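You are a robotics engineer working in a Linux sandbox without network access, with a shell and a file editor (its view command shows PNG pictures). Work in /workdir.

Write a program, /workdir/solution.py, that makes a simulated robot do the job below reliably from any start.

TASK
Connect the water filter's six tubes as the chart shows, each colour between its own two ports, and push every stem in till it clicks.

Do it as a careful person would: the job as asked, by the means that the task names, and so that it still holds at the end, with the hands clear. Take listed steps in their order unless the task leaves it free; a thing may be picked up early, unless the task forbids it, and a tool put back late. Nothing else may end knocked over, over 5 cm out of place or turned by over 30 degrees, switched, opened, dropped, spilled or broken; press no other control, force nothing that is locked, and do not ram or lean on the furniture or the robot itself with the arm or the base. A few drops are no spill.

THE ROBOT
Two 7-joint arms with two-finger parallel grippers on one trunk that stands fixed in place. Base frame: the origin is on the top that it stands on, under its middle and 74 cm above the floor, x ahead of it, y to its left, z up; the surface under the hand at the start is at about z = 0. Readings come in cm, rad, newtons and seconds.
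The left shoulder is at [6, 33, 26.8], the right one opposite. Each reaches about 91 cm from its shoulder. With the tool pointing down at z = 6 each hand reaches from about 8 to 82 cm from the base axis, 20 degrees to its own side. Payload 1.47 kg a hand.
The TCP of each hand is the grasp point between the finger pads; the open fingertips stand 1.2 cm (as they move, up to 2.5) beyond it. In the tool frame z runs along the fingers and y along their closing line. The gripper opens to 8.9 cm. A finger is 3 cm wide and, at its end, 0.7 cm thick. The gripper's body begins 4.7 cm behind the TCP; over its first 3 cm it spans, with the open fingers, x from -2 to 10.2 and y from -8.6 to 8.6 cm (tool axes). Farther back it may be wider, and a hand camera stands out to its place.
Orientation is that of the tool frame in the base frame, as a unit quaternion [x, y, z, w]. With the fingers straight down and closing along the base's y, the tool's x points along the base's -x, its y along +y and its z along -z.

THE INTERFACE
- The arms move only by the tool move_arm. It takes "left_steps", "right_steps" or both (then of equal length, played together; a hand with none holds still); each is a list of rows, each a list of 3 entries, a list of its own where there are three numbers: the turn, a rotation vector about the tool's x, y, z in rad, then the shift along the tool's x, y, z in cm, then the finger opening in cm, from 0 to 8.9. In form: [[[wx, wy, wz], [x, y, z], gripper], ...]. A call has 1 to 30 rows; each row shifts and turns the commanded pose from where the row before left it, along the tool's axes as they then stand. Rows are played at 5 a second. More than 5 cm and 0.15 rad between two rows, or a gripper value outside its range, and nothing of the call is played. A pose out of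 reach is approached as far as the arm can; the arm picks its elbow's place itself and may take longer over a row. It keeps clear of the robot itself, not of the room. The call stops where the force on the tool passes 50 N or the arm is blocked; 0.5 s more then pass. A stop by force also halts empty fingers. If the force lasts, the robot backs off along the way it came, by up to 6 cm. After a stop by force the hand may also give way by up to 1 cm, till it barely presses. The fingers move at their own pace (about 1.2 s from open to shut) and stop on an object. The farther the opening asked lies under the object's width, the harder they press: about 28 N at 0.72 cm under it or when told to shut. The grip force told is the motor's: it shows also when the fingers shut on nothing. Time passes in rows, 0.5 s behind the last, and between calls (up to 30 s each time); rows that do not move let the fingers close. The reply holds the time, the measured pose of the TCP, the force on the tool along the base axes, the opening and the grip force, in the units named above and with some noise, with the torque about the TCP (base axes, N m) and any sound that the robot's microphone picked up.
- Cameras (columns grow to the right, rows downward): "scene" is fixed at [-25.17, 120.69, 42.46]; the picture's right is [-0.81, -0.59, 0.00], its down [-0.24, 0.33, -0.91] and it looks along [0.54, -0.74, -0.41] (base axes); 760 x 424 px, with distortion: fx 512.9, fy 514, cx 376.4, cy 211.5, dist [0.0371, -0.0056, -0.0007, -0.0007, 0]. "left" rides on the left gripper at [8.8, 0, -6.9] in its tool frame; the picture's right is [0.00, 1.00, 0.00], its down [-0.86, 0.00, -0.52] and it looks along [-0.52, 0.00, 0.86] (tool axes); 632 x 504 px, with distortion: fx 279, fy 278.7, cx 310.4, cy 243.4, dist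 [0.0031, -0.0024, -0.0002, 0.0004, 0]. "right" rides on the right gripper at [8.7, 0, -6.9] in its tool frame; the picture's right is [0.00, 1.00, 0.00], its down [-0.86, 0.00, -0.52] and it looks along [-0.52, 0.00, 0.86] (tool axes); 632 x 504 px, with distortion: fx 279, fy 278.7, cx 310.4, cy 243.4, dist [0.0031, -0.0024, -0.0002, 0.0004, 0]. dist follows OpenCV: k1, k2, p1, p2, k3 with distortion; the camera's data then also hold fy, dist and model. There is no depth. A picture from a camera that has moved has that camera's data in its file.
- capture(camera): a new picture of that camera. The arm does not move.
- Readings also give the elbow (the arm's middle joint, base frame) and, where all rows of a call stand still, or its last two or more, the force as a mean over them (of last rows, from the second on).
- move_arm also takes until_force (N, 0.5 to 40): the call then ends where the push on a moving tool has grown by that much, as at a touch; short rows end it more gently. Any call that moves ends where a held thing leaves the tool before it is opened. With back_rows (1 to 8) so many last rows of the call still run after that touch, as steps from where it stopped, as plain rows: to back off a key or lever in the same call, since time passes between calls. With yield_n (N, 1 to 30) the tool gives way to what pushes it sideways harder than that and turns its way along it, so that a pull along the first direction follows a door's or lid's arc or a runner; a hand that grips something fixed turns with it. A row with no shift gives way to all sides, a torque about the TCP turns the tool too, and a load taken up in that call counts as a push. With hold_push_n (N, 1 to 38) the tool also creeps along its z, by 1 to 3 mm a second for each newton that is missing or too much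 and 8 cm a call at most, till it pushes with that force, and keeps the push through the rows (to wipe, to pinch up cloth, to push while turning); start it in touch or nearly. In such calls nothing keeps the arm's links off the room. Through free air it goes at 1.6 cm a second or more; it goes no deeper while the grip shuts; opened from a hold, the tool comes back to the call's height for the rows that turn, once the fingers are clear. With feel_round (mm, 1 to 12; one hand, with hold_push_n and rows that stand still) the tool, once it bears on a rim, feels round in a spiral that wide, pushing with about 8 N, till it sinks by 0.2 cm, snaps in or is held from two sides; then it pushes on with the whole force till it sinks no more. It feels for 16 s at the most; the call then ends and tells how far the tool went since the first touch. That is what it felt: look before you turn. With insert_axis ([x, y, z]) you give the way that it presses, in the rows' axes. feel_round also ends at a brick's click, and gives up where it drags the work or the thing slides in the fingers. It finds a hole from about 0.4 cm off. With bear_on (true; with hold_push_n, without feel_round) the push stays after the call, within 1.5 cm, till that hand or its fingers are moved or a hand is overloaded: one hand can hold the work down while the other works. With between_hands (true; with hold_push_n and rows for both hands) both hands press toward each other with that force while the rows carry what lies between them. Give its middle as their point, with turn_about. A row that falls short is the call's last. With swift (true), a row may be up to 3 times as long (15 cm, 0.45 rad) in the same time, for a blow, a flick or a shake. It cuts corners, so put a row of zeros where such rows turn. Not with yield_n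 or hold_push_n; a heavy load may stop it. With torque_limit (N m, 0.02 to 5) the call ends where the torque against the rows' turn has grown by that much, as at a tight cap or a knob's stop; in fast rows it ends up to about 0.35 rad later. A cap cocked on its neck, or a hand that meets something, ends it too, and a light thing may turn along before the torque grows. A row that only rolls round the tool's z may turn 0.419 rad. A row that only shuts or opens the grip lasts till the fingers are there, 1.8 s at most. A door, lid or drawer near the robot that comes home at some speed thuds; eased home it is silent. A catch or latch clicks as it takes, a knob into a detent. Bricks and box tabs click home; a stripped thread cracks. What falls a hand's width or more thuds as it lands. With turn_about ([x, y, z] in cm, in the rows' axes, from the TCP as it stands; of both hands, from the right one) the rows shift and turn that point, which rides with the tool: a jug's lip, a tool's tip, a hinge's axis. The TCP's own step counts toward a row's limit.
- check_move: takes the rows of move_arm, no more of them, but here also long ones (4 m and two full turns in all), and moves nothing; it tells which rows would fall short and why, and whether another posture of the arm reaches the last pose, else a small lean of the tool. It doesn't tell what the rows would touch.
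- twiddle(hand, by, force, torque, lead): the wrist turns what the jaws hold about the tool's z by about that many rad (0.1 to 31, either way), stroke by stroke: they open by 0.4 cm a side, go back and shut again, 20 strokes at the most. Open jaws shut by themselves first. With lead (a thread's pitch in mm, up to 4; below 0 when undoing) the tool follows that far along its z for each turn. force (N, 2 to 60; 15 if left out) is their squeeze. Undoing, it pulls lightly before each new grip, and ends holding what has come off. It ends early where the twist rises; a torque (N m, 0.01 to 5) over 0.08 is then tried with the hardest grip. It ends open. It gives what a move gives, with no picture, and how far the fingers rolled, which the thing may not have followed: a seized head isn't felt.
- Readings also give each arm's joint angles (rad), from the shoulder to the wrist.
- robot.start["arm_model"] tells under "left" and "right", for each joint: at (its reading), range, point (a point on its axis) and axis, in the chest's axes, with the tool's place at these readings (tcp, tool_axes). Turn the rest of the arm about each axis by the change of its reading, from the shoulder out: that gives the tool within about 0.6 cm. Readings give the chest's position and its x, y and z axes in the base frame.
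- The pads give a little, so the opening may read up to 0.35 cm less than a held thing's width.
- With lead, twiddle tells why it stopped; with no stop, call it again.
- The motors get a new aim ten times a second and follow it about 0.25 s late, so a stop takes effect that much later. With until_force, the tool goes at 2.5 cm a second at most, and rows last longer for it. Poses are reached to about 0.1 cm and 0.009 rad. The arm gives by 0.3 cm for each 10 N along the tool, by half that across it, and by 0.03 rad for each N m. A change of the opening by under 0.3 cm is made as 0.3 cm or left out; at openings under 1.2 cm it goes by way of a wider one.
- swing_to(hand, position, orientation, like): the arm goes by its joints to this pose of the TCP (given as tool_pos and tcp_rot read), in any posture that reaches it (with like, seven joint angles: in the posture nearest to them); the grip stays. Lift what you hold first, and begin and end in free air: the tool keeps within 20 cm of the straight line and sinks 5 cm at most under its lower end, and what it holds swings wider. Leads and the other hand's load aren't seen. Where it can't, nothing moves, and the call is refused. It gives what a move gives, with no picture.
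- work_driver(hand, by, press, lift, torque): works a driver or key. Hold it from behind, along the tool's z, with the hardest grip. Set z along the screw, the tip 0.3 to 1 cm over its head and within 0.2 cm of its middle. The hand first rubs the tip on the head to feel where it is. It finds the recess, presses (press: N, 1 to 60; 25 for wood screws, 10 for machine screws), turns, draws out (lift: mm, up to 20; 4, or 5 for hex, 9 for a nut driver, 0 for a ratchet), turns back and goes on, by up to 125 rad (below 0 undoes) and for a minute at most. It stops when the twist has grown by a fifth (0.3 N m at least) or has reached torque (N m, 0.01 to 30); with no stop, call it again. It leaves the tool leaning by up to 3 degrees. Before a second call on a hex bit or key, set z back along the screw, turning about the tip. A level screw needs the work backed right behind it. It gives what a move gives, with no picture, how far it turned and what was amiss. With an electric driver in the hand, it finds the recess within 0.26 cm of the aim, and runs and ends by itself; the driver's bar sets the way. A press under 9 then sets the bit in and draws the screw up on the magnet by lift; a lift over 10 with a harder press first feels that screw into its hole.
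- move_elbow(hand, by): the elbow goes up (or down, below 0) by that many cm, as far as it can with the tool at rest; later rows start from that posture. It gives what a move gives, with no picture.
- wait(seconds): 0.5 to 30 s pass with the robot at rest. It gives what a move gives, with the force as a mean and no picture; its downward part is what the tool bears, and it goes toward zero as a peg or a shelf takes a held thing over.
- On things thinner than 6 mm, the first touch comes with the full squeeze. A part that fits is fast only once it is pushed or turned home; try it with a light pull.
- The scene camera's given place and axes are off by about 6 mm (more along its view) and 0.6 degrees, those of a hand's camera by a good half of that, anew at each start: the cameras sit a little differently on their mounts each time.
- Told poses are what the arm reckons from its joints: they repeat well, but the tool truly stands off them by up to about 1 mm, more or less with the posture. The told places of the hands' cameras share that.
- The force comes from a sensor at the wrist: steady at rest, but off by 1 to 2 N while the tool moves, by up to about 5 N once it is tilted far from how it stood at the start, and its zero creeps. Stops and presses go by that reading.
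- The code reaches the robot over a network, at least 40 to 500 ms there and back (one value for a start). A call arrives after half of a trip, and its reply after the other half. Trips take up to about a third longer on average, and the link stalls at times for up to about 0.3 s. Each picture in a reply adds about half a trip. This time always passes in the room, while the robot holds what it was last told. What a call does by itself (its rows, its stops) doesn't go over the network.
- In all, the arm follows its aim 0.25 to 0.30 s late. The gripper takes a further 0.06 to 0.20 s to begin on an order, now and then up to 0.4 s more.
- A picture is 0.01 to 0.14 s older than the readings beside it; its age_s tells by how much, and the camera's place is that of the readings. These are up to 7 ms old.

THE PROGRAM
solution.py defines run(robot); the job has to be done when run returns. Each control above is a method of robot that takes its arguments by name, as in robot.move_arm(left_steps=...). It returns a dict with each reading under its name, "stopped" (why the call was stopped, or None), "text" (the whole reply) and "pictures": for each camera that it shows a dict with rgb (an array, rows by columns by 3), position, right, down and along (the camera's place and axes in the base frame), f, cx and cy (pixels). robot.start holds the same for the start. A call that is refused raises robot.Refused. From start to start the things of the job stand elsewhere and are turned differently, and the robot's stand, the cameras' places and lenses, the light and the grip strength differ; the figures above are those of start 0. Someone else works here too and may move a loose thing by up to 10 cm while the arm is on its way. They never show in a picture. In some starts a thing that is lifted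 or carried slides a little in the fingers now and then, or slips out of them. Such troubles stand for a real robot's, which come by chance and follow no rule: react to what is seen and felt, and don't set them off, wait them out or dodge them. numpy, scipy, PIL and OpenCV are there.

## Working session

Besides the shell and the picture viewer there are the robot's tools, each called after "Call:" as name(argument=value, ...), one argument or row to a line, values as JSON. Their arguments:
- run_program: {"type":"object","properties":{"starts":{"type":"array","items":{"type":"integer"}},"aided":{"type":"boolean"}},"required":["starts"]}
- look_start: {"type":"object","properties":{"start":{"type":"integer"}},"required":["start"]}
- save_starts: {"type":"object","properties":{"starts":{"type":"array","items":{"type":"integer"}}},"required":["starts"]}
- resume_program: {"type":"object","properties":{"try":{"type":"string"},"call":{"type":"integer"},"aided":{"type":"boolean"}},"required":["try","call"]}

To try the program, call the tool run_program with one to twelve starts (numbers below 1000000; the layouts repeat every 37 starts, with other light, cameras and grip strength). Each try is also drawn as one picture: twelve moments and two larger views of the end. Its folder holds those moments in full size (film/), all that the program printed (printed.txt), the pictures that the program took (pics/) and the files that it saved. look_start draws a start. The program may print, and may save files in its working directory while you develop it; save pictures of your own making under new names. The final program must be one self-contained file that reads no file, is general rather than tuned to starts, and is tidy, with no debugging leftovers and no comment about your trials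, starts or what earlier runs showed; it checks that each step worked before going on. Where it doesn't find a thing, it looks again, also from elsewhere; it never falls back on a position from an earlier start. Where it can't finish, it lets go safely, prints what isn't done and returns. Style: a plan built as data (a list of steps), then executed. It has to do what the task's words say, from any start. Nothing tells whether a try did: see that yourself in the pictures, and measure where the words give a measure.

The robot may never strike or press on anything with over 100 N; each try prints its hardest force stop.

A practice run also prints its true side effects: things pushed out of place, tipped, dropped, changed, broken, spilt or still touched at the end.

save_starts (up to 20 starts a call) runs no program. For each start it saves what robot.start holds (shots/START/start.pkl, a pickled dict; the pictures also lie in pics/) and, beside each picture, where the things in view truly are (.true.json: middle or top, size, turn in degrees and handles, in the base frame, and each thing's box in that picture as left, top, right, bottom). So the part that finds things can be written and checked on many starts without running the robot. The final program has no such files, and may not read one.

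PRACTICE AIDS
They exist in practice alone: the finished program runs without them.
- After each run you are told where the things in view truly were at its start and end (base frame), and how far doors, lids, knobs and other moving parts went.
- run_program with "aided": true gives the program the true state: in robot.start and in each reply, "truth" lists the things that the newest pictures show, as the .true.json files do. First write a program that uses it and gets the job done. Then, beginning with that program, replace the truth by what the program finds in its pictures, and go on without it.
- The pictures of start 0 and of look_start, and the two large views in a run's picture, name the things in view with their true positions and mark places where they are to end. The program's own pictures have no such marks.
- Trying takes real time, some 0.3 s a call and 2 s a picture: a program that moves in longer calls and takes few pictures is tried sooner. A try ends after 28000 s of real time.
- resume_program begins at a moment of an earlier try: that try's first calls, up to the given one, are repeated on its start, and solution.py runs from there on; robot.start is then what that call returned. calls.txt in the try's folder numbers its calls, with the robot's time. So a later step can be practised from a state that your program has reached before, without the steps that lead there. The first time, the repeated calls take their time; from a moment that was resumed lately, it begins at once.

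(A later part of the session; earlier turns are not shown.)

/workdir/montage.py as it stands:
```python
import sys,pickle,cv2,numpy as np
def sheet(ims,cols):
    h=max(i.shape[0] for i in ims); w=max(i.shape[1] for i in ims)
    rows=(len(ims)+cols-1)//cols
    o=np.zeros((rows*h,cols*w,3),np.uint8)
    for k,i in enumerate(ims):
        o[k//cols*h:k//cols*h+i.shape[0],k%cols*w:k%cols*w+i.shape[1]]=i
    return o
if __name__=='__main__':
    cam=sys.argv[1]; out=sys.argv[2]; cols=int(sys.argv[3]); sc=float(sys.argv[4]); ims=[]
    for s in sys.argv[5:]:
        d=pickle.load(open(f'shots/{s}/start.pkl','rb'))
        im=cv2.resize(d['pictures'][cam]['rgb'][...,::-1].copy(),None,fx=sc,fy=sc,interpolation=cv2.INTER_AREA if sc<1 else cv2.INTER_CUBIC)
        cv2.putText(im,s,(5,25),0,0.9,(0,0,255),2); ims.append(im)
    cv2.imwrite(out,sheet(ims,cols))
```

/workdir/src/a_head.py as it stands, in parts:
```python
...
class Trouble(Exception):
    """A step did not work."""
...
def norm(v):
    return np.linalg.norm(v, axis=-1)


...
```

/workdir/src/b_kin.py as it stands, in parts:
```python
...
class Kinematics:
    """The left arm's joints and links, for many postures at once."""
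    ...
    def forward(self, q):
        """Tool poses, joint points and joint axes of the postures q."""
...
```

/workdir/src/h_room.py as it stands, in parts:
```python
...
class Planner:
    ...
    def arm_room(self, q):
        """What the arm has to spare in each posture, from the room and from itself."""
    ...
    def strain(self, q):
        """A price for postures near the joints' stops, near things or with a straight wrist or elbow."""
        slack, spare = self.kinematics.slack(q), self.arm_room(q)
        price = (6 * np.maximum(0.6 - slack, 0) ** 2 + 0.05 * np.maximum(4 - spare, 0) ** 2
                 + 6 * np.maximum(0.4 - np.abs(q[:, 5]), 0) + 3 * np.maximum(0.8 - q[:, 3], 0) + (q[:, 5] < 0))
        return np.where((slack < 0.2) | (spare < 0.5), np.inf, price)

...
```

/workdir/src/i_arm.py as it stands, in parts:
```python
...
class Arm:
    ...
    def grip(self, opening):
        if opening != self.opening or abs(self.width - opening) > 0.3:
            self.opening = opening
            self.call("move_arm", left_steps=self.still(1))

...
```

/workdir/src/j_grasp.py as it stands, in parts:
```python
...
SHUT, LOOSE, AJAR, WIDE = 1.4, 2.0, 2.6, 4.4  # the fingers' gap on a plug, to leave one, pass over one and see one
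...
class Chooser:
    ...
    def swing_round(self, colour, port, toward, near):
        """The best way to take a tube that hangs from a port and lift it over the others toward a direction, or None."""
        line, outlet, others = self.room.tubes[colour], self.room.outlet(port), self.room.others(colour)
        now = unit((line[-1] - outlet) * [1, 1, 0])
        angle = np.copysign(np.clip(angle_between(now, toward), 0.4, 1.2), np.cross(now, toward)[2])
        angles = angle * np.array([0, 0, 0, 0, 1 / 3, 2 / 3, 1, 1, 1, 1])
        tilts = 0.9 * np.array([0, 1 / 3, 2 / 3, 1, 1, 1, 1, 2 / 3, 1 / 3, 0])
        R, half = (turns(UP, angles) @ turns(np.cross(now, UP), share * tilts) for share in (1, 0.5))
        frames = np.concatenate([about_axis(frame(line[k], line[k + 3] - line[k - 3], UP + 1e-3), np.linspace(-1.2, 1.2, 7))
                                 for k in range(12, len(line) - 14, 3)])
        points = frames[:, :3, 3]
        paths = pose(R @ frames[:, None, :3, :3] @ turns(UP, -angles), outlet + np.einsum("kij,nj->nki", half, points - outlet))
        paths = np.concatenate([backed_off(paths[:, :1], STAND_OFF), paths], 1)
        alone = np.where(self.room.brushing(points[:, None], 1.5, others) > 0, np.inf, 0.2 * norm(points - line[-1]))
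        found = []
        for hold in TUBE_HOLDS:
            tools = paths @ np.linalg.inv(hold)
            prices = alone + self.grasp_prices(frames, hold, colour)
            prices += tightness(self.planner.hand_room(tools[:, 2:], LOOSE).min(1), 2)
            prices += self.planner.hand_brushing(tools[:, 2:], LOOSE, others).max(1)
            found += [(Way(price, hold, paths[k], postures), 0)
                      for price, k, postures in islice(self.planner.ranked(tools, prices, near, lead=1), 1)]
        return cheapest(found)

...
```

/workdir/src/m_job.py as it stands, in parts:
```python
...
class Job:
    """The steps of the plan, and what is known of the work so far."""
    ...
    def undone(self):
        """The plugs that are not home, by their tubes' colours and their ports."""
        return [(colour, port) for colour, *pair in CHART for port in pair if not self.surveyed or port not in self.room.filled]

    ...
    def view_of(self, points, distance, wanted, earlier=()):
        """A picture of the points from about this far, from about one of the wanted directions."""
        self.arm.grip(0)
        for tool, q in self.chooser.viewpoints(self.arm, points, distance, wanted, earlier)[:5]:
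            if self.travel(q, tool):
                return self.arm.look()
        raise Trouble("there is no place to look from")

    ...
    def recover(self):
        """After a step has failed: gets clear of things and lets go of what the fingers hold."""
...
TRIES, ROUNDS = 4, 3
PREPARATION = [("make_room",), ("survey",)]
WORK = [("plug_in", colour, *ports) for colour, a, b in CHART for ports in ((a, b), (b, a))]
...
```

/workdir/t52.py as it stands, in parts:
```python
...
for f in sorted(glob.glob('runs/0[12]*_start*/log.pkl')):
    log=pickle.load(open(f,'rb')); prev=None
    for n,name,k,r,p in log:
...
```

```bash
cd /workdir; sed -i "s/log=pickle.load(open(f,'rb')); prev=None/log=pickle.load(open(f,'rb')); prev=None\n    if not log or len(log[0])!=5: continue/" t52.py; python3 t52.py
```

```text
10299 [0.03 0.08 0.84 3.67 4.13]
016_start7/l 502 [-1.94 -1.22 -0.1   2.06  0.78  2.54 -1.91] [-0.46 -0.86 -0.03  1.9  -2.77 -1.59  2.2 ] 4.13
016_start2/l 545 [-1.9  -1.24 -0.2   2.13  0.74  2.52 -1.93] [-0.5  -0.99 -0.09  2.   -2.73 -1.58  2.14] 4.1
020_start29/ 1037 [ 1.84 -1.46  0.21  2.18 -0.9   2.59  1.64] [-1.09 -0.79 -0.14  2.02 -2.64 -1.49  2.55] 4.08
016_start24/ 548 [-1.9  -1.25 -0.2   2.16  0.75  2.51 -1.93] [-0.49 -1.   -0.09  2.02 -2.73 -1.56  2.13] 4.07
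016_start5/l 528 [-0.05 -0.93 -0.82  2.29 -1.23 -0.43  0.8 ] [ 0.19 -1.09 -0.57  2.    2.78 -0.14  3.08] 4.01
015_start1/l 27 [ 1.8  -1.51 -0.36  1.73 -0.78  2.48 -2.58] [-2.2  -0.88  0.69  1.76  0.7   2.31  1.35] 4.0
016_start2/l 548 [ 0.05 -0.96 -0.86  2.22 -1.4  -0.33  0.62] [ 0.24 -1.06 -0.55  1.98  2.51 -0.19  3.06] 3.91
017_start2/l 229 [-1.86 -1.15 -0.07  2.24  0.77  2.29 -1.98] [-0.62 -0.83 -0.26  2.04 -2.73 -1.52  1.81] 3.8
015_start2/l 27 [ 1.59 -1.53 -0.29  1.82 -0.54  2.48 -2.54] [-2.19 -0.88  0.53  1.86  0.5   2.33  1.11] 3.78
015_start2/l 77 [ 1.59 -1.53 -0.29  1.82 -0.54  2.48 -2.54] [-2.19 -0.87  0.53  1.85  0.5   2.33  1.12] 3.78
020_start29/ 653 [ 0.82 -0.88 -0.05  1.93 -0.69  2.02  1.5 ] [-0.25 -0.45  0.31  1.54  2.84 -1.66 -2.12] 3.68
020_start27/ 173 [ 1.32 -1.12  0.07  2.24 -0.9   2.23  0.2 ] [ 0.01 -0.81  0.31  1.99  2.7  -1.43  2.73] 3.66
018_start31/ 166 [ 1.23 -1.29  0.03  2.24 -0.68  2.    1.44] [ 0.7  -0.82  0.04  1.99  2.66 -1.56 -1.95] 3.57
022_start30/ 207 [ 1.1  -1.49  0.07  2.29 -0.71  2.02  1.24] [-1.07 -0.91 -0.1   2.04 -2.65 -1.53  2.65] 3.55
like min [-2.6  -1.65 -2.54  0.51 -2.89 -1.51 -2.75] max [2.62 1.18 2.4  2.96 2.82 2.84 2.78]
j2<-1: 961 j2<-1.2 460 j2<-1.35 221
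   022_start14/ 486 [ 0.45 -1.65 -0.73  2.85 -0.55  1.45  0.83] [ 0.45 -1.64 -0.72  2.85 -0.54  1.44  0.82]
   022_start14/ 485 [ 0.33 -1.63 -0.84  2.84 -0.47  1.46  0.54] [ 0.35 -1.64 -0.85  2.84 -0.48  1.47  0.56]
   025_start36/ 539 [ 2.11 -1.62  0.38  2.54 -0.57  2.54  0.31] [ 2.21 -1.58  0.37  2.52 -0.54  2.59  0.42]
   020_start30/ 693 [ 0.12 -1.61 -1.28  2.56 -0.45  1.02 -0.5 ] [ 0.07 -1.44 -1.27  2.57 -0.26  0.96 -0.66]
   022_start14/ 487 [ 0.57 -1.6  -0.62  2.86 -0.63  1.44  1.09] [ 0.52 -1.56 -0.6   2.87 -0.58  1.4   1.04]
   020_start30/ 694 [ 0.19 -1.6  -1.24  2.52 -0.58  1.05 -0.17] [ 0.14 -1.45 -1.24  2.54 -0.43  0.97 -0.29]
   025_start49/ 307 [ 1.7  -1.59  0.01  1.37 -1.08  2.55  0.07] [ 0.37 -0.6  -1.17  1.51  0.19  1.88 -1.15]
   020_start30/ 692 [ 0.09 -1.59 -1.32  2.56 -0.31  1.05 -0.83] [ 0.07 -1.51 -1.31  2.57 -0.22  1.03 -0.91]
stops
016_start0/l 506 off line 0.10 t 0.59  the force on the tool passed its limit at 63 N (t [32.28 60.3  20.75]
016_start0/l 507 off line 0.06 t 0.41  the force on the tool passed its limit at 52 N (t [30.46 61.41 22.54]
016_start1/l 369 off line 0.03 t 1.00  the arm was blocked (hand on something outside);  [51.55 43.8  33.12]
016_start1/l 370 off line 0.01 t 0.03  the arm was blocked (hand on something outside);  [51.45 43.75 33.2 ]
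016_start1/l 374 off line 0.01 t 0.96  the arm was blocked; the commanded pose is now th [50.61 43.02 33.72]
016_start2/l 484 off line 0.10 t 0.76  the force on the tool passed its limit at 57 N (t [29.47 61.16 22.85]
016_start21/ 404 off line 0.04 t 0.93  the arm was blocked (hand on something outside);  [50.44 44.09 32.49]
016_start21/ 405 off line 0.01 t 0.05  the arm was blocked (hand on something outside);  [50.2  43.89 32.64]
016_start21/ 409 off line 0.05 t 0.88  the arm was blocked; the commanded pose is now th [49.37 42.95 33.41]
016_start24/ 552 off line 0.29 t 0.50  the force on the tool passed its limit at 50 N (t [67.37 57.05 63.  ]
016_start24/ 670 off line 0.06 t 0.45  the force on the tool passed its limit at 58 N (t [27.04 56.14 23.8 ]
016_start9/l 583 off line 0.07 t 0.94  the arm was blocked (hand on something outside);  [52.22 38.85 34.2 ]
020_start29/ 456 off line 0.13 t 0.74  the force on the tool passed its limit at 50 N (t [33.42 10.59 29.19]
020_start29/ 890 off line 0.08 t 0.10 : the force on the tool passed its limit at 60 N ( [36.42 25.71 38.1 ]
022_start85/ 545 off line 0.06 t 0.41  the force on the tool passed its limit at 60 N (t [29.88 30.76 26.8 ]
022_start85/ 546 off line 0.05 t 0.13  the force on the tool passed its limit at 51 N (t [30.27 31.78 27.4 ]
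025_start14/ 209 off line 0.95 t 0.21  the force on the tool passed its limit at 50 N (t [56.37 52.63 23.5 ]
025_start36/ 556 off line 0.05 t 0.05  the force on the tool passed its limit at 57 N (t [30.75 43.76 17.45]
025_start36/ 557 off line 0.02 t 0.03  the force on the tool passed its limit at 58 N (t [30.9  44.94 18.15]
025_start36/ 558 off line 0.04 t 0.23  the force on the tool passed its limit at 57 N (t [33.07 52.35 25.18]
```

```bash
cd /workdir; cat lib.py | head -30; cat > t53.py <<'E'
import pickle, numpy as np, glob
from lib import *
np.set_printoptions(precision=2, suppress=True, linewidth=220)
st=pickle.load(open('shots/0/start.pkl','rb')); K=Kinematics(st)
rows=[]
for f in sorted(glob.glob('runs/0[12]*_start*/log.pkl')):
    if f<'runs/017': continue
    log=pickle.load(open(f,'rb')); prev=None
    if not log or len(log[0])!=5: continue
    for n,name,k,r,p in log:
        if 'left_joint angles' not in r: continue
        q=np.array(r['left_joint angles'])
        if name=='swing_to' and k.get('hand')=='left' and prev is not None and 'like' in k and not r.get('stopped'):
            rows.append((f[5:17],n,prev,np.array(k['like']),q,np.array(k['position'])))
        prev=q
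pickle.dump(rows,open('dev/swings.pkl','wb'))
L=np.array([r[3] for r in rows]); Q=np.array([r[4] for r in rows]); d=np.abs(L-Q).max(1)
print(len(d),(d>0.5).sum(),(d>1).sum())
T,P,A=K.forward(L)
for i in np.argsort(-d)[:45]:
    print(rows[i][0],rows[i][1],L[i],'%.1f'%d[i],'tcp',T[i,:3,3].round(0),'elb',P[i,3].round(0),'wr',P[i,5].round(0))
E
python3 t53.py
```

```text
import glob,pickle,sys,time,os
for _f in sorted(glob.glob('/workdir/src/[a-y]_*.py')): exec(compile(open(_f).read(),_f,'exec'))
np.set_printoptions(precision=2,suppress=True,linewidth=200)
from montage import sheet
def tool_of(r): return pose(Rot.from_quat(r['left_tcp_rot']).as_matrix(), r['left_tool_pos'])
def survey(run):
    s=int(run.split('start')[1]); st=pickle.load(open(f'/workdir/shots/{s}/start.pkl','rb'))
    mount=np.linalg.inv(tool_of(st))@camera_pose(st['pictures']['left'])
    V=[];truth=[]
    for name,k,r in pickle.load(open(f'/workdir/runs/{run}/log.pkl','rb')):
        if name!='capture': last=r
        else: V.append(View(r['pictures']['left'],last['left_width'],mount,np.eye(4))); truth.append(r['truth']); V[-1].pic=r['pictures']['left']
    return V,mount,truth
exec(open('/workdir/dev/aid.py').read().split('class Spy')[0])
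def az(v): return int(round(np.degrees(np.arctan2(v[1],v[0]))))
def lean(h): return int(round(np.degrees(np.arctan2(h[0,2],h[2,2]))))
_src=open('/workdir/dev/aid.py').read(); exec(_src[_src.index('class Spy'):])
def state(path): return Upk(open(path,'rb')).load()[0]
def log(run): return pickle.load(open(f'/workdir/runs/{run}/log.pkl','rb'))
def pictures_of(run):
    L=log(run); fs=sorted(glob.glob(f'/workdir/runs/{run}/pics/*_left.png'),key=lambda f:int(os.path.basename(f).split('_')[0]))
    caps=[e for e in L if e[1]=='capture']; fs=fs[-len(caps):]; out={}
    for e,f in zip(caps,fs): out[e[0]]=dict(e[4]['left'],rgb=cv2.imread(f)[...,::-1].copy(),file=f)
    return L,out
def views_of(run):
    L,P=pictures_of(run); S=sorted(glob.glob(f'/workdir/runs/{run}/state*.pkl'),key=lambda f:int(f.split('state')[-1][:-4])); job=state(S[-1]); V=[]
    for n,name,k,rep,_ in L:
        if name!='capture': last=rep; continue
        v=View(P[n],last['left_width'],job.arm.mount,job.arm.correction,getattr(job.arm,'white',None) if hasattr(job.arm,'white') else white_of(View(P[min(P)],0,job.arm.mount,job.arm.correction,1),job.room.board)); v.tag=k['tag']; v.n=n; v.file=P[n]['file']; v.truth={}; v.reply=last
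        for t in rep.get('truth') or []: v.truth.setdefault(t['name'],[]).append(t)
8437 114 74
020_start29/ 1037 [ 1.84 -1.46  0.21  2.18 -0.9   2.59  1.64] 4.1 tcp [21. 43. 48.] elb [13. 61. 35.] wr [ 2. 47. 65.]
017_start2/l 229 [-1.86 -1.15 -0.07  2.24  0.77  2.29 -1.98] 3.8 tcp [20. 38. 48.] elb [13.  9. 44.] wr [ 3. 34. 66.]
020_start29/ 653 [ 0.82 -0.88 -0.05  1.93 -0.69  2.02  1.5 ] 3.7 tcp [27. 36. 54.] elb [-7. 47. 50.] wr [12. 30. 73.]
020_start27/ 173 [ 1.32 -1.12  0.07  2.24 -0.9   2.23  0.2 ] 3.7 tcp [23. 35. 50.] elb [-0. 56. 44.] wr [ 4. 29. 66.]
018_start31/ 166 [ 1.23 -1.29  0.03  2.24 -0.68  2.    1.44] 3.6 tcp [22. 33. 48.] elb [-3. 58. 40.] wr [ 4. 36. 66.]
022_start30/ 207 [ 1.1  -1.49  0.07  2.29 -0.71  2.02  1.24] 3.6 tcp [20. 39. 49.] elb [-8. 58. 34.] wr [-1. 40. 64.]
018_start21/ 212 [ 1.17 -1.29  0.03  2.26 -0.66  1.96  1.41] 3.5 tcp [22. 33. 48.] elb [-5. 58. 40.] wr [ 4. 35. 66.]
017_start21/ 383 [ 1.16 -1.3   0.03  2.27 -0.66  1.95  1.4 ] 3.5 tcp [23. 33. 48.] elb [-5. 58. 40.] wr [ 4. 35. 66.]
022_start14/ 437 [ 0.81 -1.39 -0.12  2.16 -0.67  1.88  0.93] 3.4 tcp [23. 43. 51.] elb [-13.  54.  37.] wr [ 3. 43. 67.]
025_start14/ 346 [ 0.81 -1.39 -0.12  2.16 -0.67  1.88  0.94] 3.4 tcp [23. 43. 51.] elb [-13.  54.  37.] wr [ 3. 43. 67.]
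020_start30/ 769 [ 0.88 -1.57 -0.02  2.29 -0.7   1.92  1.01] 3.4 tcp [20. 43. 49.] elb [-13.  56.  32.] wr [-1. 43. 63.]
020_start23/ 291 [ 0.91 -1.19  0.15  2.28 -0.66  1.91  1.21] 3.4 tcp [22. 32. 49.] elb [-10.  52.  42.] wr [ 2. 29. 65.]
022_start85/ 578 [ 0.84 -1.28  0.1   2.28 -0.68  1.9   1.09] 3.4 tcp [22. 36. 49.] elb [-12.  52.  40.] wr [ 2. 32. 65.]
025_start103 254 [ 0.76 -1.48  0.02  2.28 -0.59  1.83  1.02] 3.4 tcp [20. 39. 50.] elb [-15.  53.  35.] wr [-1. 39. 64.]
018_start14/ 311 [ 0.81 -1.49  0.01  2.29 -0.61  1.84  1.05] 3.4 tcp [20. 39. 49.] elb [-14.  54.  34.] wr [-1. 40. 64.]
018_start14/ 674 [ 0.79 -1.49  0.    2.29 -0.6   1.83  1.03] 3.4 tcp [20. 39. 49.] elb [-14.  53.  34.] wr [-1. 40. 64.]
018_start14/ 298 [ 0.78 -1.49  0.    2.3  -0.6   1.82  1.02] 3.4 tcp [20. 39. 49.] elb [-15.  53.  34.] wr [-1. 40. 64.]
025_start14/ 365 [ 0.75 -1.55 -0.07  2.28 -0.65  1.84  0.92] 3.3 tcp [20. 43. 49.] elb [-15.  53.  33.] wr [-1. 43. 63.]
025_start103 92 [ 0.75 -1.27  0.06  2.25 -0.49  1.77  1.14] 3.3 tcp [22. 32. 49.] elb [-14.  51.  40.] wr [ 3. 33. 66.]
020_start29/ 1063 [ 0.69 -1.34  0.09  2.35 -0.63  1.8   1.  ] 3.3 tcp [23. 36. 48.] elb [-15.  50.  39.] wr [ 2. 32. 63.]
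018_start14/ 285 [ 0.72 -1.5  -0.01  2.3  -0.57  1.79  0.98] 3.3 tcp [20. 39. 49.] elb [-16.  52.  34.] wr [-1. 39. 64.]
025_start36/ 562 [-1.01 -1.03 -0.05  2.09  0.42  1.71 -1.51] 3.3 tcp [23. 44. 52.] elb [-6. 14. 46.] wr [ 6. 37. 70.]
020_start26/ 163 [-0.33 -1.1   0.15  2.1   0.11  1.64  0.35] 3.3 tcp [26. 32. 51.] elb [-16.  25.  45.] wr [ 9. 28. 69.]
022_start85/ 547 [ 0.4  -1.14  0.18  2.24 -0.52  1.73  1.42] 3.3 tcp [24. 34. 50.] elb [-17.  42.  44.] wr [ 6. 26. 66.]
025_start30/ 86 [ 0.75 -1.11  0.03  2.16 -0.68  1.68  2.22] 3.2 tcp [28. 33. 54.] elb [-12.  49.  45.] wr [ 7. 31. 68.]
020_start25/ 346 [ 0.51 -1.28  0.2   2.33 -0.48  1.71  0.97] 3.2 tcp [22. 32. 48.] elb [-18.  45.  40.] wr [ 2. 27. 63.]
018_start14/ 661 [ 0.48 -1.5  -0.04  2.32 -0.46  1.68  0.82] 3.2 tcp [20. 39. 49.] elb [-19.  47.  34.] wr [-1. 38. 63.]
018_start17/ 360 [ 0.48 -1.51 -0.03  2.34 -0.46  1.68  0.83] 3.2 tcp [20. 39. 49.] elb [-20.  47.  34.] wr [-1. 38. 63.]
025_start14/ 234 [ 0.46 -1.49 -0.04  2.32 -0.45  1.67  0.81] 3.2 tcp [20. 39. 49.] elb [-20.  46.  34.] wr [-1. 38. 63.]
020_start23/ 277 [ 0.47 -1.5  -0.03  2.33 -0.46  1.68  0.81] 3.2 tcp [20. 39. 49.] elb [-20.  46.  34.] wr [-1. 38. 63.]
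020_start23/ 175 [ 0.09 -1.16  0.19  2.19 -0.16  1.62  1.25] 3.2 tcp [25. 30. 50.] elb [-19.  34.  43.] wr [ 6. 26. 67.]
020_start23/ 552 [ 0.49 -1.53 -0.12  2.3  -0.54  1.7   0.74] 3.2 tcp [20. 43. 49.] elb [-19.  47.  33.] wr [-1. 42. 63.]
017_start0/l 309 [ 0.46 -1.51 -0.04  2.34 -0.44  1.67  0.8 ] 3.2 tcp [20. 39. 49.] elb [-20.  46.  34.] wr [-1. 38. 63.]
018_start8/l 517 [ 0.32 -1.36 -0.16  2.22 -0.42  1.65  0.62] 3.2 tcp [22. 43. 50.] elb [-20.  42.  38.] wr [ 2. 41. 66.]
020_start32/ 203 [ 0.74 -1.11  0.01  2.17 -0.68  1.65  2.21] 3.2 tcp [29. 33. 54.] elb [-12.  49.  45.] wr [ 7. 31. 68.]
022_start29/ 183 [ 0.46 -1.51 -0.04  2.36 -0.45  1.67  0.82] 3.2 tcp [21. 39. 48.] elb [-20.  46.  34.] wr [-1. 38. 62.]
025_start49/ 199 [ 0.06 -1.37  0.23  2.33 -0.24  1.59  0.62] 3.1 tcp [22. 32. 49.] elb [-22.  34.  38.] wr [ 1. 25. 63.]
018_start12/ 176 [-0.29 -1.18 -0.1   2.2   0.14  1.6   0.29] 3.1 tcp [24. 38. 50.] elb [-18.  26.  43.] wr [ 5. 37. 67.]
025_start49/ 179 [ 0.05 -1.38  0.23  2.33 -0.23  1.58  0.61] 3.1 tcp [22. 32. 49.] elb [-22.  33.  37.] wr [ 1. 25. 63.]
017_start2/l 240 [-0.34 -1.42 -0.22  2.37  0.19  1.59 -0.94] 3.1 tcp [20. 38. 48.] elb [-21.  25.  36.] wr [-1. 39. 62.]
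020_start22/ 317 [-0.4  -1.48  0.23  2.33  0.07  1.55  0.26] 3.1 tcp [22. 32. 49.] elb [-20.  21.  34.] wr [ 2. 22. 62.]
025_start30/ 245 [ 0.01 -1.51 -0.06  2.37 -0.19  1.55  0.47] 3.1 tcp [20. 39. 49.] elb [-23.  34.  34.] wr [-2. 35. 62.]
017_start16/ 269 [-0.47 -1.46 -0.08  2.37  0.13  1.54  0.09] 3.1 tcp [20. 39. 49.] elb [-20.  20.  35.] wr [-1. 33. 62.]
018_start17/ 611 [ 0.14 -1.5  -0.16  2.34 -0.34  1.56  0.5 ] 3.1 tcp [20. 43. 49.] elb [-22.  38.  34.] wr [-1. 40. 62.]
020_start30/ 535 [ 0.19 -1.41  0.13  2.39 -0.38  1.59  0.66] 3.1 tcp [22. 36. 48.] elb [-22.  38.  37.] wr [ 1. 29. 62.]
```

```bash
cd /workdir; cat > t54.py <<'E'
from lib import *
st=pickle.load(open('shots/0/start.pkl','rb')); K=Kinematics(st)
rows=pickle.load(open('dev/swings.pkl','rb'))
L=np.array([r[3] for r in rows]); Q=np.array([r[4] for r in rows]); d=np.abs(L-Q).max(1)
T,P,A=K.forward(L)
w=P[:,5]-P[:,0]; h=norm(w[:,:2]); print(K.points[0], K.points[1])
for a,b in ((0,4),(4,8),(8,10),(10,12),(12,14),(14,16),(16,20),(20,25),(25,99)):
    m=(h>=a)&(h<b); print(a,b,m.sum(),(d[m]>0.5).sum(),(d[m]>1).sum())
print('by j2')
for a,b in ((-2,-1.4),(-1.4,-1.2),(-1.2,-1.0),(-1.0,-0.8),(-0.8,-0.6),(-0.6,2)):
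    m=(L[:,1]>=a)&(L[:,1]<b); print(a,b,m.sum(),(d[m]>0.5).sum(),(d[m]>1).sum())
print('by wrist x')
for a,b in ((-40,0),(0,4),(4,8),(8,12),(12,16),(16,99)):
    m=(P[:,5,0]>=a)&(P[:,5,0]<b); print(a,b,m.sum(),(d[m]>0.5).sum(),(d[m]>1).sum())
for i in np.flatnonzero((d>0.5)&(h>=12)): print(rows[i][0],rows[i][1],L[i],Q[i],'%.1f'%d[i],'tcp',T[i,:3,3].round(0),'wr',P[i,5].round(0))
m=h<12
print('tcp z of near ones', np.percentile(T[m,2,3],[0,5,25,50,100]))
E
python3 t54.py
```

```text
[ 5.98 33.01 26.8 ] [ 5.98 33.01 26.8 ]
0 4 25 9 9
4 8 95 35 26
8 10 68 22 21
10 12 58 12 10
12 14 62 10 3
14 16 110 7 1
16 20 707 2 0
20 25 833 3 2
25 99 6479 14 2
by j2
-2 -1.4 111 40 36
-1.4 -1.2 286 45 24
-1.2 -1.0 413 18 10
-1.0 -0.8 516 6 3
-0.8 -0.6 1190 2 1
-0.6 2 5921 3 0
by wrist x
-40 0 146 25 23
0 4 176 49 34
4 8 163 11 11
8 12 374 15 4
12 16 511 7 1
16 99 7067 7 1
017_start2/l 193 [ 1.78 -1.14 -0.38  1.55 -0.87  2.36  1.41] [ 0.98 -0.81 -0.53  1.65 -0.42  1.93  0.89] 0.8 tcp [34. 40. 54.] wr [24. 48. 76.]
017_start2/l 196 [ 1.78 -1.4   0.45  2.54 -0.63  2.29  1.99] [ 2.33 -1.17  0.3   2.46 -0.54  2.6   2.55] 0.6 tcp [14. 32. 42.] wr [-7. 37. 55.]
017_start2/l 205 [ 2.   -1.52 -0.07  1.44 -1.01  2.56  0.48] [ 0.64 -0.68 -0.93  1.59  0.04  1.87 -0.67] 1.4 tcp [34. 50. 50.] wr [25. 68. 67.]
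017_start2/l 246 [ 0.3  -0.79 -0.27  2.21 -1.52 -0.15  0.66] [ 0.23 -0.73 -0.18  1.99 -2.4  -0.22  1.63] 1.0 tcp [45. 25. 69.] wr [23. 38. 63.]
017_start21/ 755 [ 1.11 -1.37 -0.6   1.52 -0.64  2.08 -0.26] [ 0.29 -0.59 -1.02  1.57  0.16  1.84 -1.08] 0.8 tcp [28. 60. 50.] wr [12. 71. 66.]
017_start28/ 404 [ 0.63  0.63 -0.36  2.02 -1.17  2.02 -0.54] [-0.19  0.7   0.58  1.99 -1.44  2.47 -0.41] 0.9 tcp [46. 45. 26.] wr [48. 19. 22.]
017_start3/l 203 [ 0.33 -1.25  0.37  2.35 -0.28  1.61  0.97] [ 0.85 -1.09  0.25  2.32 -0.54  1.8   1.34] 0.5 tcp [22. 26. 46.] wr [ 2. 21. 61.]
017_start31/ 459 [ 0.28 -1.2  -0.74  1.94 -0.18  1.66 -0.85] [-0.27 -0.78 -0.72  1.94  0.27  1.68 -1.34] 0.6 tcp [23. 57. 49.] wr [ 2. 62. 63.]
018_start15/ 170 [ 0.27 -1.29  0.38  2.36 -0.25  1.61  0.92] [ 0.81 -1.11  0.27  2.32 -0.52  1.8   1.31] 0.5 tcp [22. 26. 46.] wr [ 1. 21. 61.]
018_start15/ 265 [ 0.94 -1.31 -0.65  1.68 -0.49  1.94 -0.29] [ 0.21 -0.71 -0.84  1.71  0.11  1.78 -0.95] 0.7 tcp [28. 56. 50.] wr [11. 67. 66.]
018_start18/ 77 [ 0.38  0.31 -0.1   2.18 -0.73  2.53 -0.57] [-0.45  0.44  0.79  2.12 -0.65  2.73 -0.23] 0.9 tcp [28. 40. 34.] wr [45. 21. 31.]
018_start21/ 562 [ 1.09 -1.36 -0.61  1.52 -0.63  2.07 -0.28] [ 0.28 -0.59 -1.01  1.57  0.15  1.84 -1.07] 0.8 tcp [28. 60. 50.] wr [12. 71. 66.]
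018_start31/ 286 [ 0.95 -1.29 -0.65  1.66 -0.49  1.95 -0.29] [ 0.23 -0.7  -0.84  1.69  0.11  1.79 -0.95] 0.7 tcp [29. 56. 50.] wr [12. 67. 67.]
020_start19/ 668 [ 0.21 -1.3  -0.61  1.67 -0.51  2.02  0.07] [-0.36 -0.86 -0.8   1.71 -0.07  1.84 -0.45] 0.6 tcp [ 6. 63. 50.] wr [-13.  60.  67.]
020_start20/ 298 [-0.28 -1.06  0.4   2.1  -0.1   1.61  0.43] [ 0.24 -0.91  0.28  2.08 -0.39  1.71  0.78] 0.5 tcp [28. 29. 50.] wr [11. 19. 67.]
020_start25/ 333 [ 0.99 -1.34 -0.61  1.68 -0.52  1.97 -0.24] [ 0.22 -0.73 -0.82  1.72  0.1   1.79 -0.93] 0.8 tcp [28. 55. 50.] wr [11. 67. 66.]
020_start25/ 617 [ 1.09 -1.36 -0.6   1.53 -0.63  2.08 -0.27] [ 0.27 -0.61 -0.98  1.58  0.14  1.84 -1.06] 0.8 tcp [28. 59. 50.] wr [11. 71. 66.]
020_start26/ 75 [ 0.44  0.25 -0.03  2.26 -0.77  2.5  -0.62] [-0.51  0.43  0.95  2.2  -0.7   2.72 -0.29] 1.0 tcp [28. 39. 34.] wr [42. 18. 31.]
020_start29/ 179 [-0.7  -0.89  0.03  2.25  1.7   0.37 -1.57] [ 0.14 -0.92 -0.24  2.08  1.94 -0.25 -2.18] 0.8 tcp [37. 55. 70.] wr [16. 40. 64.]
020_start29/ 1037 [ 1.84 -1.46  0.21  2.18 -0.9   2.59  1.64] [-1.09 -0.79 -0.14  2.02 -2.64 -1.49  2.55] 4.1 tcp [21. 43. 48.] wr [ 2. 47. 65.]
020_start30/ 769 [ 0.88 -1.57 -0.02  2.29 -0.7   1.92  1.01] [-1.08 -0.79 -0.17  2.01 -2.65 -1.51  2.55] 3.4 tcp [20. 43. 49.] wr [-1. 43. 63.]
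022_start14/ 463 [-0.77 -1.22  0.37  2.13  0.18  1.57 -0.01] [ 0.11 -0.97  0.2   2.12 -0.37  1.65  0.62] 0.9 tcp [29. 33. 51.] wr [13. 20. 67.]
022_start41/ 391 [-0.44 -1.08  0.47  2.2  -0.09  1.42  0.4 ] [ 0.16 -0.87  0.28  2.16 -0.47  1.56  0.8 ] 0.6 tcp [32. 31. 49.] wr [15. 19. 64.]
022_start85/ 300 [-0.31 -1.04  0.4   2.06 -0.1   1.63  0.42] [ 0.26 -0.87  0.26  2.03 -0.41  1.75  0.8 ] 0.6 tcp [28. 29. 51.] wr [11. 19. 68.]
022_start85/ 453 [-0.41 -1.09  0.33  2.11 -0.07  1.57  0.27] [ 0.57 -0.9   0.08  2.06 -0.59  1.84  0.89] 1.0 tcp [28. 33. 51.] wr [12. 22. 68.]
022_start85/ 504 [-0.84 -1.24  0.37  2.11  0.22  1.6  -0.06] [ 0.1  -0.96  0.22  2.09 -0.37  1.66  0.62] 0.9 tcp [28. 33. 51.] wr [13. 20. 67.]
025_start103 95 [ 0.4  -0.74  0.48  2.23  1.06 -0.2   0.15] [ 0.35 -0.66  0.47  1.86  2.53 -0.22 -1.37] 1.5 tcp [35.  2. 69.] wr [13. 11. 60.]
025_start103 109 [ 0.   -1.22  0.34  2.22 -0.11  1.59  0.67] [ 1.53 -0.95 -0.03  2.12 -0.76  2.16  1.62] 1.5 tcp [24. 26. 49.] wr [ 4. 21. 65.]
025_start103 112 [ 1.35 -1.49 -0.25  1.93 -0.73  2.1   1.3 ] [ 0.22 -1.04 -0.45  2.02 -0.07  1.66  0.46] 1.1 tcp [27. 45. 50.] wr [11. 56. 68.]
025_start103 376 [-0.41 -1.1   0.34  2.12 -0.07  1.57  0.28] [ 0.1  -0.96  0.22  2.09 -0.37  1.67  0.62] 0.5 tcp [28. 33. 51.] wr [12. 22. 67.]
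025_start14/ 365 [ 0.75 -1.55 -0.07  2.28 -0.65  1.84  0.92] [-1.07 -0.77 -0.16  1.98 -2.65 -1.51  2.57] 3.3 tcp [20. 43. 49.] wr [-1. 43. 63.]
025_start30/ 427 [ 0.65 -0.92 -0.35  1.84 -0.54  1.9   0.45] [ 0.07 -0.79 -0.21  1.87 -0.26  1.74  0.12] 0.6 tcp [30. 45. 52.] wr [15. 43. 74.]
025_start30/ 428 [ 0.55 -1.45 -0.64  1.94 -0.41  1.76 -0.59] [-0.27 -0.81 -0.72  1.95  0.24  1.68 -1.33] 0.8 tcp [22. 57. 48.] wr [ 1. 64. 62.]
025_start49/ 307 [ 1.7  -1.59  0.01  1.37 -1.08  2.55  0.07] [ 0.37 -0.6  -1.17  1.51  0.19  1.88 -1.15] 1.3 tcp [27. 62. 49.] wr [11. 77. 63.]
025_start85/ 286 [-0.3  -1.05  0.4   2.06 -0.1   1.63  0.43] [ 0.26 -0.87  0.27  2.03 -0.41  1.75  0.79] 0.6 tcp [28. 29. 51.] wr [11. 19. 68.]
025_start85/ 406 [-0.83 -1.24  0.37  2.11  0.21  1.6  -0.05] [ 0.1  -0.97  0.22  2.09 -0.37  1.67  0.62] 0.9 tcp [28. 33. 51.] wr [12. 20. 67.]
tcp z of near ones [23.65 24.22 39.05 48.36 79.19]
```

```bash
cd /workdir; python3 - <<'E'
import re
def sub(f,a,b):
    s=open(f).read(); assert s.count(a)==1,(f,a,s.count(a)); open(f,'w').write(s.replace(a,b))
sub('src/h_room.py','''        """A price for postures near the joints' stops, near things or with a straight wrist or elbow."""
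        slack, spare = self.kinematics.slack(q), self.arm_room(q)
        price = (6 * np.maximum(0.6 - slack, 0) ** 2 + 0.05 * np.maximum(4 - spare, 0) ** 2
                 + 6 * np.maximum(0.4 - np.abs(q[:, 5]), 0) + 3 * np.maximum(0.8 - q[:, 3], 0) + (q[:, 5] < 0))
''','''        """A price for postures near the joints' stops or near things, and for those that are hard to steer to:
        with a straight wrist or elbow, or with the wrist over the shoulder."""
        slack, spare, points = self.kinematics.slack(q), self.arm_room(q), self.kinematics.forward(q)[1]
        price = (6 * np.maximum(0.6 - slack, 0) ** 2 + 0.05 * np.maximum(4 - spare, 0) ** 2
                 + 6 * np.maximum(0.4 - np.abs(q[:, 5]), 0) + 3 * np.maximum(0.8 - q[:, 3], 0) + (q[:, 5] < 0)
                 + 0.8 * np.maximum(16 - norm(points[:, 5, :2] - points[:, 0, :2]), 0))
''')
sub('src/m_job.py','''        self.arm.grip(0)
        for tool, q in''','''        self.arm.grip(0)
        if self.arm.width > 0.3:
            self.arm.grip(AJAR)
            raise Trouble("something is caught between the fingers")
        for tool, q in''')
sub('src/j_grasp.py','range(12, len(line) - 14, 3)','range(12, len(line) - 17, 3)')
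E
cat > src/z_run.py <<'E'
def carry_out(job, step, *arguments):
    """Does a step of the plan, in a few tries at most. Tells whether it worked."""
    setbacks = Trouble, job.arm.robot.Refused, ValueError, LookupError
    for _ in range(TRIES):
        try:
            getattr(job, step)(*arguments)
            return True
        except setbacks as trouble:
            print(step, *arguments, "-", trouble)
            with suppress(*setbacks):
                job.recover()
    return False


def run(robot):
    job = Job(robot)
    if all(carry_out(job, *step) for step in PREPARATION):
        for _ in range(ROUNDS):
            if job.undone():
                for step in WORK:
                    carry_out(job, *step)
    for colour, port in job.undone():
        print(f"Not done: the {colour} tube is not plugged into {port}.")
    if not job.undone():
        print("All twelve stems have clicked home.")
E
python3 - <<'E'
import pickle,glob,numpy as np
W=[]
for f in sorted(glob.glob('/workdir/runs/0[12]*_start*/log.pkl')):
    if f<'/workdir/runs/018': continue
    log=pickle.load(open(f,'rb'))
    for i,(n,name,k,r,p) in enumerate(log[:-1]):
        if name=='move_arm' and 'left_steps' in k and len(k['left_steps'])==1 and k['left_steps'][0][2]==0 and not any(k['left_steps'][0][1]) and log[i+1][1]=='swing_to' and k['tag'][:4] in('find','look','insp'): W.append((r['left_width'],f[14:26],n))
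W.sort(reverse=True); print(len(W),W[:8])
E
sed -n 106,120p src/m_job.py; cat src/c_view.py
```

```text
466 [(2.67, '022_start85/', 543), (1.76, '025_start36/', 555), (1.33, '025_start30/', 422), (0.0, '025_start85/', 402), (0.0, '025_start85/', 380), (0.0, '025_start85/', 339), (0.0, '025_start85/', 282), (0.0, '025_start85/', 250)]

    def carry(self, way, first, last):
        """Takes the held plug through these poses of a way."""
        arm, unloaded = self.arm, self.arm.force
        for q, plug in zip(way.postures[first:last], way.plugs[first:last]):
            self.trail.append((arm.joints, arm.aim))
            if not arm.swing(q, plug @ np.linalg.inv(way.hold)) or norm(arm.force - unloaded) > 8:
                self.chooser.failed.append(way.plugs[-1] @ np.linalg.inv(way.hold))
                raise Trouble("something holds the plug back")
            self.check_grip()

    def lift_to(self, way):
        """Lifts the held tube clear of everything and takes it to the start of a way."""
        tool = way.plugs[0] @ np.linalg.inv(way.hold)
        self.arm.nudge(UP * max(0, 31 - (self.arm.aim @ way.hold)[2, 3]), 2.5)
# ---------------------------------------------------------------- pictures

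# For each colour, where log(red / green), log(green / blue) and the lightness begin to fit, fit and end to.
ANY = (-9, -8, 8, 9)
COLOURS = {
    "red": ((0.3, 0.6, 8, 9), (-0.4, -0.2, 0.5, 0.8), ANY),
    "green": ((-9, -8, -0.35, -0.1), (-0.05, 0.2, 8, 9), ANY),
    "blue": ((-9, -8, -0.15, 0.05), (-9, -8, -0.35, -0.12), ANY),
    "yellow": ((-0.1, 0.05, 0.36, 0.52), (0.45, 0.8, 8, 9), ANY),
    "white": ((-0.15, -0.06, 0.09, 0.2), (-0.2, -0.08, 0.14, 0.3), (0.3, 0.65, 8, 9)),
    "black": ((-0.35, -0.15, 0.22, 0.42), (-0.35, -0.15, 0.3, 0.5), (-9, -8, 0.36, 0.62)),
    "stem": ((-0.2, -0.1, 0.12, 0.3), (-0.25, -0.1, 0.2, 0.45), (0.15, 0.45, 8, 9)),
}


def camera_pose(picture):
    """Where the camera is told to be."""
    return pose(Rot.from_matrix(np.array([picture["right"], picture["down"], picture["along"]]).T).as_matrix(),
                picture["position"])


class View:
    """A picture with the place it was taken from."""

    def __init__(self, picture, width, mount, correction, white):
        self.rgb = picture["rgb"].astype(np.float32) / np.float32(white)
        self.tone = np.log(cv2.GaussianBlur(self.rgb, (0, 0), 0.6) + 15)
        self.maps = {}
        self.focus = np.array([picture["f"], picture["fy"]])
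        self.centre = np.array([picture["cx"], picture["cy"]])
        self.dist = np.array(picture["dist"], float)
        self.told, self.width = camera_pose(picture), width
        self.tool = self.told @ np.linalg.inv(mount)
        self.correct(correction)
        self.open = self.past_hand()

    def past_hand(self):
        """A mask of the pixels that look past the hand's own fingers and body."""
        mask = np.zeros(self.rgb.shape[:2], np.uint8)
        mask[2:-2, 2:-2] = 1
        w = self.width / 2
        tip = FINGERTIP - 1.3 * (self.width / 8.9) ** 3
        parts = [[(x, y, z) for x, z in ((2.5, -4.5), (-2.5, -4.5), (4.2, -7.5)) for y in (-5.6, 5.6)]]
        for side in (-1, 1):
            for near, far, low, high in ((-0.08, 0.8, -1.2, 0.08), (-0.08, 1.45, -6.5, -0.9)):
                parts.append([(x, side * (w + y), tip + z) for x in (-1.6, 1.6) for y in (near, far) for z in (low, high)])
            parts.append([(x, side * (w + y), tip + z) for x in (-1.6, 1.6)
                          for y, z in ((1.3, -3.8), (5.4, -6.4), (5.4, -8.5), (0, -8.5))])
        for corners in parts:
            pixels, _ = self.project(place(self.tool, np.array(corners)))
            cv2.fillConvexPoly(mask, cv2.convexHull(np.round(pixels).astype(np.int32)), 0)
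        return mask.astype(np.float32)

    def likeness(self, colour):
        """A map of how much each pixel has this colour, from 0 to 1."""
        if colour not in self.maps:
            red, green, blue = np.moveaxis(np.log(cv2.GaussianBlur(self.rgb, (0, 0), 0.8) + 5), -1, 0)
            light = np.exp(green - np.percentile(green[self.open > 0], 75))
            ramps = zip((red - green, green - blue, light), COLOURS[colour])
            self.maps[colour] = np.prod([np.interp(x, edges, (0, 1, 1, 0)) for x, edges in ramps], 0).astype(np.float32)
        return self.maps[colour]

    def edges(self, pixels, normals):
        """How clearly an edge with these normals runs through the pixels, from 0 to 1."""
        if "grain" not in self.maps:
            dx, dy = [cv2.Sobel(self.tone, cv2.CV_32F, *order, scale=1 / 8) for order in ((1, 0), (0, 1))]
            xx, yy, xy = [cv2.GaussianBlur((a * b).sum(2), (0, 0), 0.8) for a, b in ((dx, dx), (dy, dy), (dx, dy))]
            self.maps["grain"] = np.stack([xx - yy, 2 * xy], -1) / (xx + yy + 0.0006)[..., None]
        grain, x, y = sample(self.maps["grain"], pixels), normals[..., 0], normals[..., 1]
        return np.clip(grain[..., 0] * (x * x - y * y) + grain[..., 1] * 2 * x * y, 0, 1)

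    def correct(self, correction):
        self.pose = self.told @ correction
        self.eye = self.pose[:3, 3]

    def project(self, points):
        """Pixels and depths of points."""
        local = (points - self.eye) @ self.pose[:3, :3]
        depth = np.maximum(local[..., 2], 0.5)
        x, y = np.clip(local[..., 0] / depth, -2, 2), np.clip(local[..., 1] / depth, -2, 2)
        k1, k2, p1, p2, k3 = self.dist
        r2 = x * x + y * y
        radial = 1 + r2 * (k1 + r2 * (k2 + r2 * k3))
        bent = np.stack([x * radial + 2 * p1 * x * y + p2 * (r2 + 2 * x * x),
                         y * radial + p1 * (r2 + 2 * y * y) + 2 * p2 * x * y], -1)
        return bent * self.focus + self.centre, depth

    def shows(self, pixels, margin=0):
        """Whether the pixels are in the picture and not behind the hand, by this margin."""
        mask = cv2.erode(self.open, np.ones((2 * margin, 2 * margin))) if margin else self.open
        return sample(mask, pixels) > 0.99

    def rays(self, pixels):
        """Directions in which the pixels look."""
        matrix = np.array([[self.focus[0], 0, self.centre[0]], [0, self.focus[1], self.centre[1]], [0, 0, 1]])
        flat = cv2.undistortPoints(np.asarray(pixels, float).reshape(-1, 1, 2), matrix, self.dist)[:, 0]
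        return unit(np.c_[flat, np.ones(len(flat))] @ self.pose[:3, :3].T).reshape(np.shape(pixels)[:-1] + (3,))


def sample(image, pixels):
    """The image's values at any array of pixels."""
    flat = np.asarray(pixels, np.float32).reshape(-1, 2)
    padded = np.resize(flat, (-(-len(flat) // 1024), 1024, 2))
    values = cv2.remap(image, padded, None, cv2.INTER_LINEAR, borderMode=cv2.BORDER_REPLICATE)
    return values.reshape((-1,) + image.shape[2:])[:len(flat)].reshape(np.shape(pixels)[:-1] + image.shape[2:])


def level_grid(low, high, step, z):
    """Points on a level plane, as an array of x by y by 3."""
    x, y = np.meshgrid(np.arange(low[0], high[0] + step / 2, step), np.arange(low[1], high[1] + step / 2, step),
                       indexing="ij")
    return np.stack([x, y, np.full_like(x, z)], -1)
```

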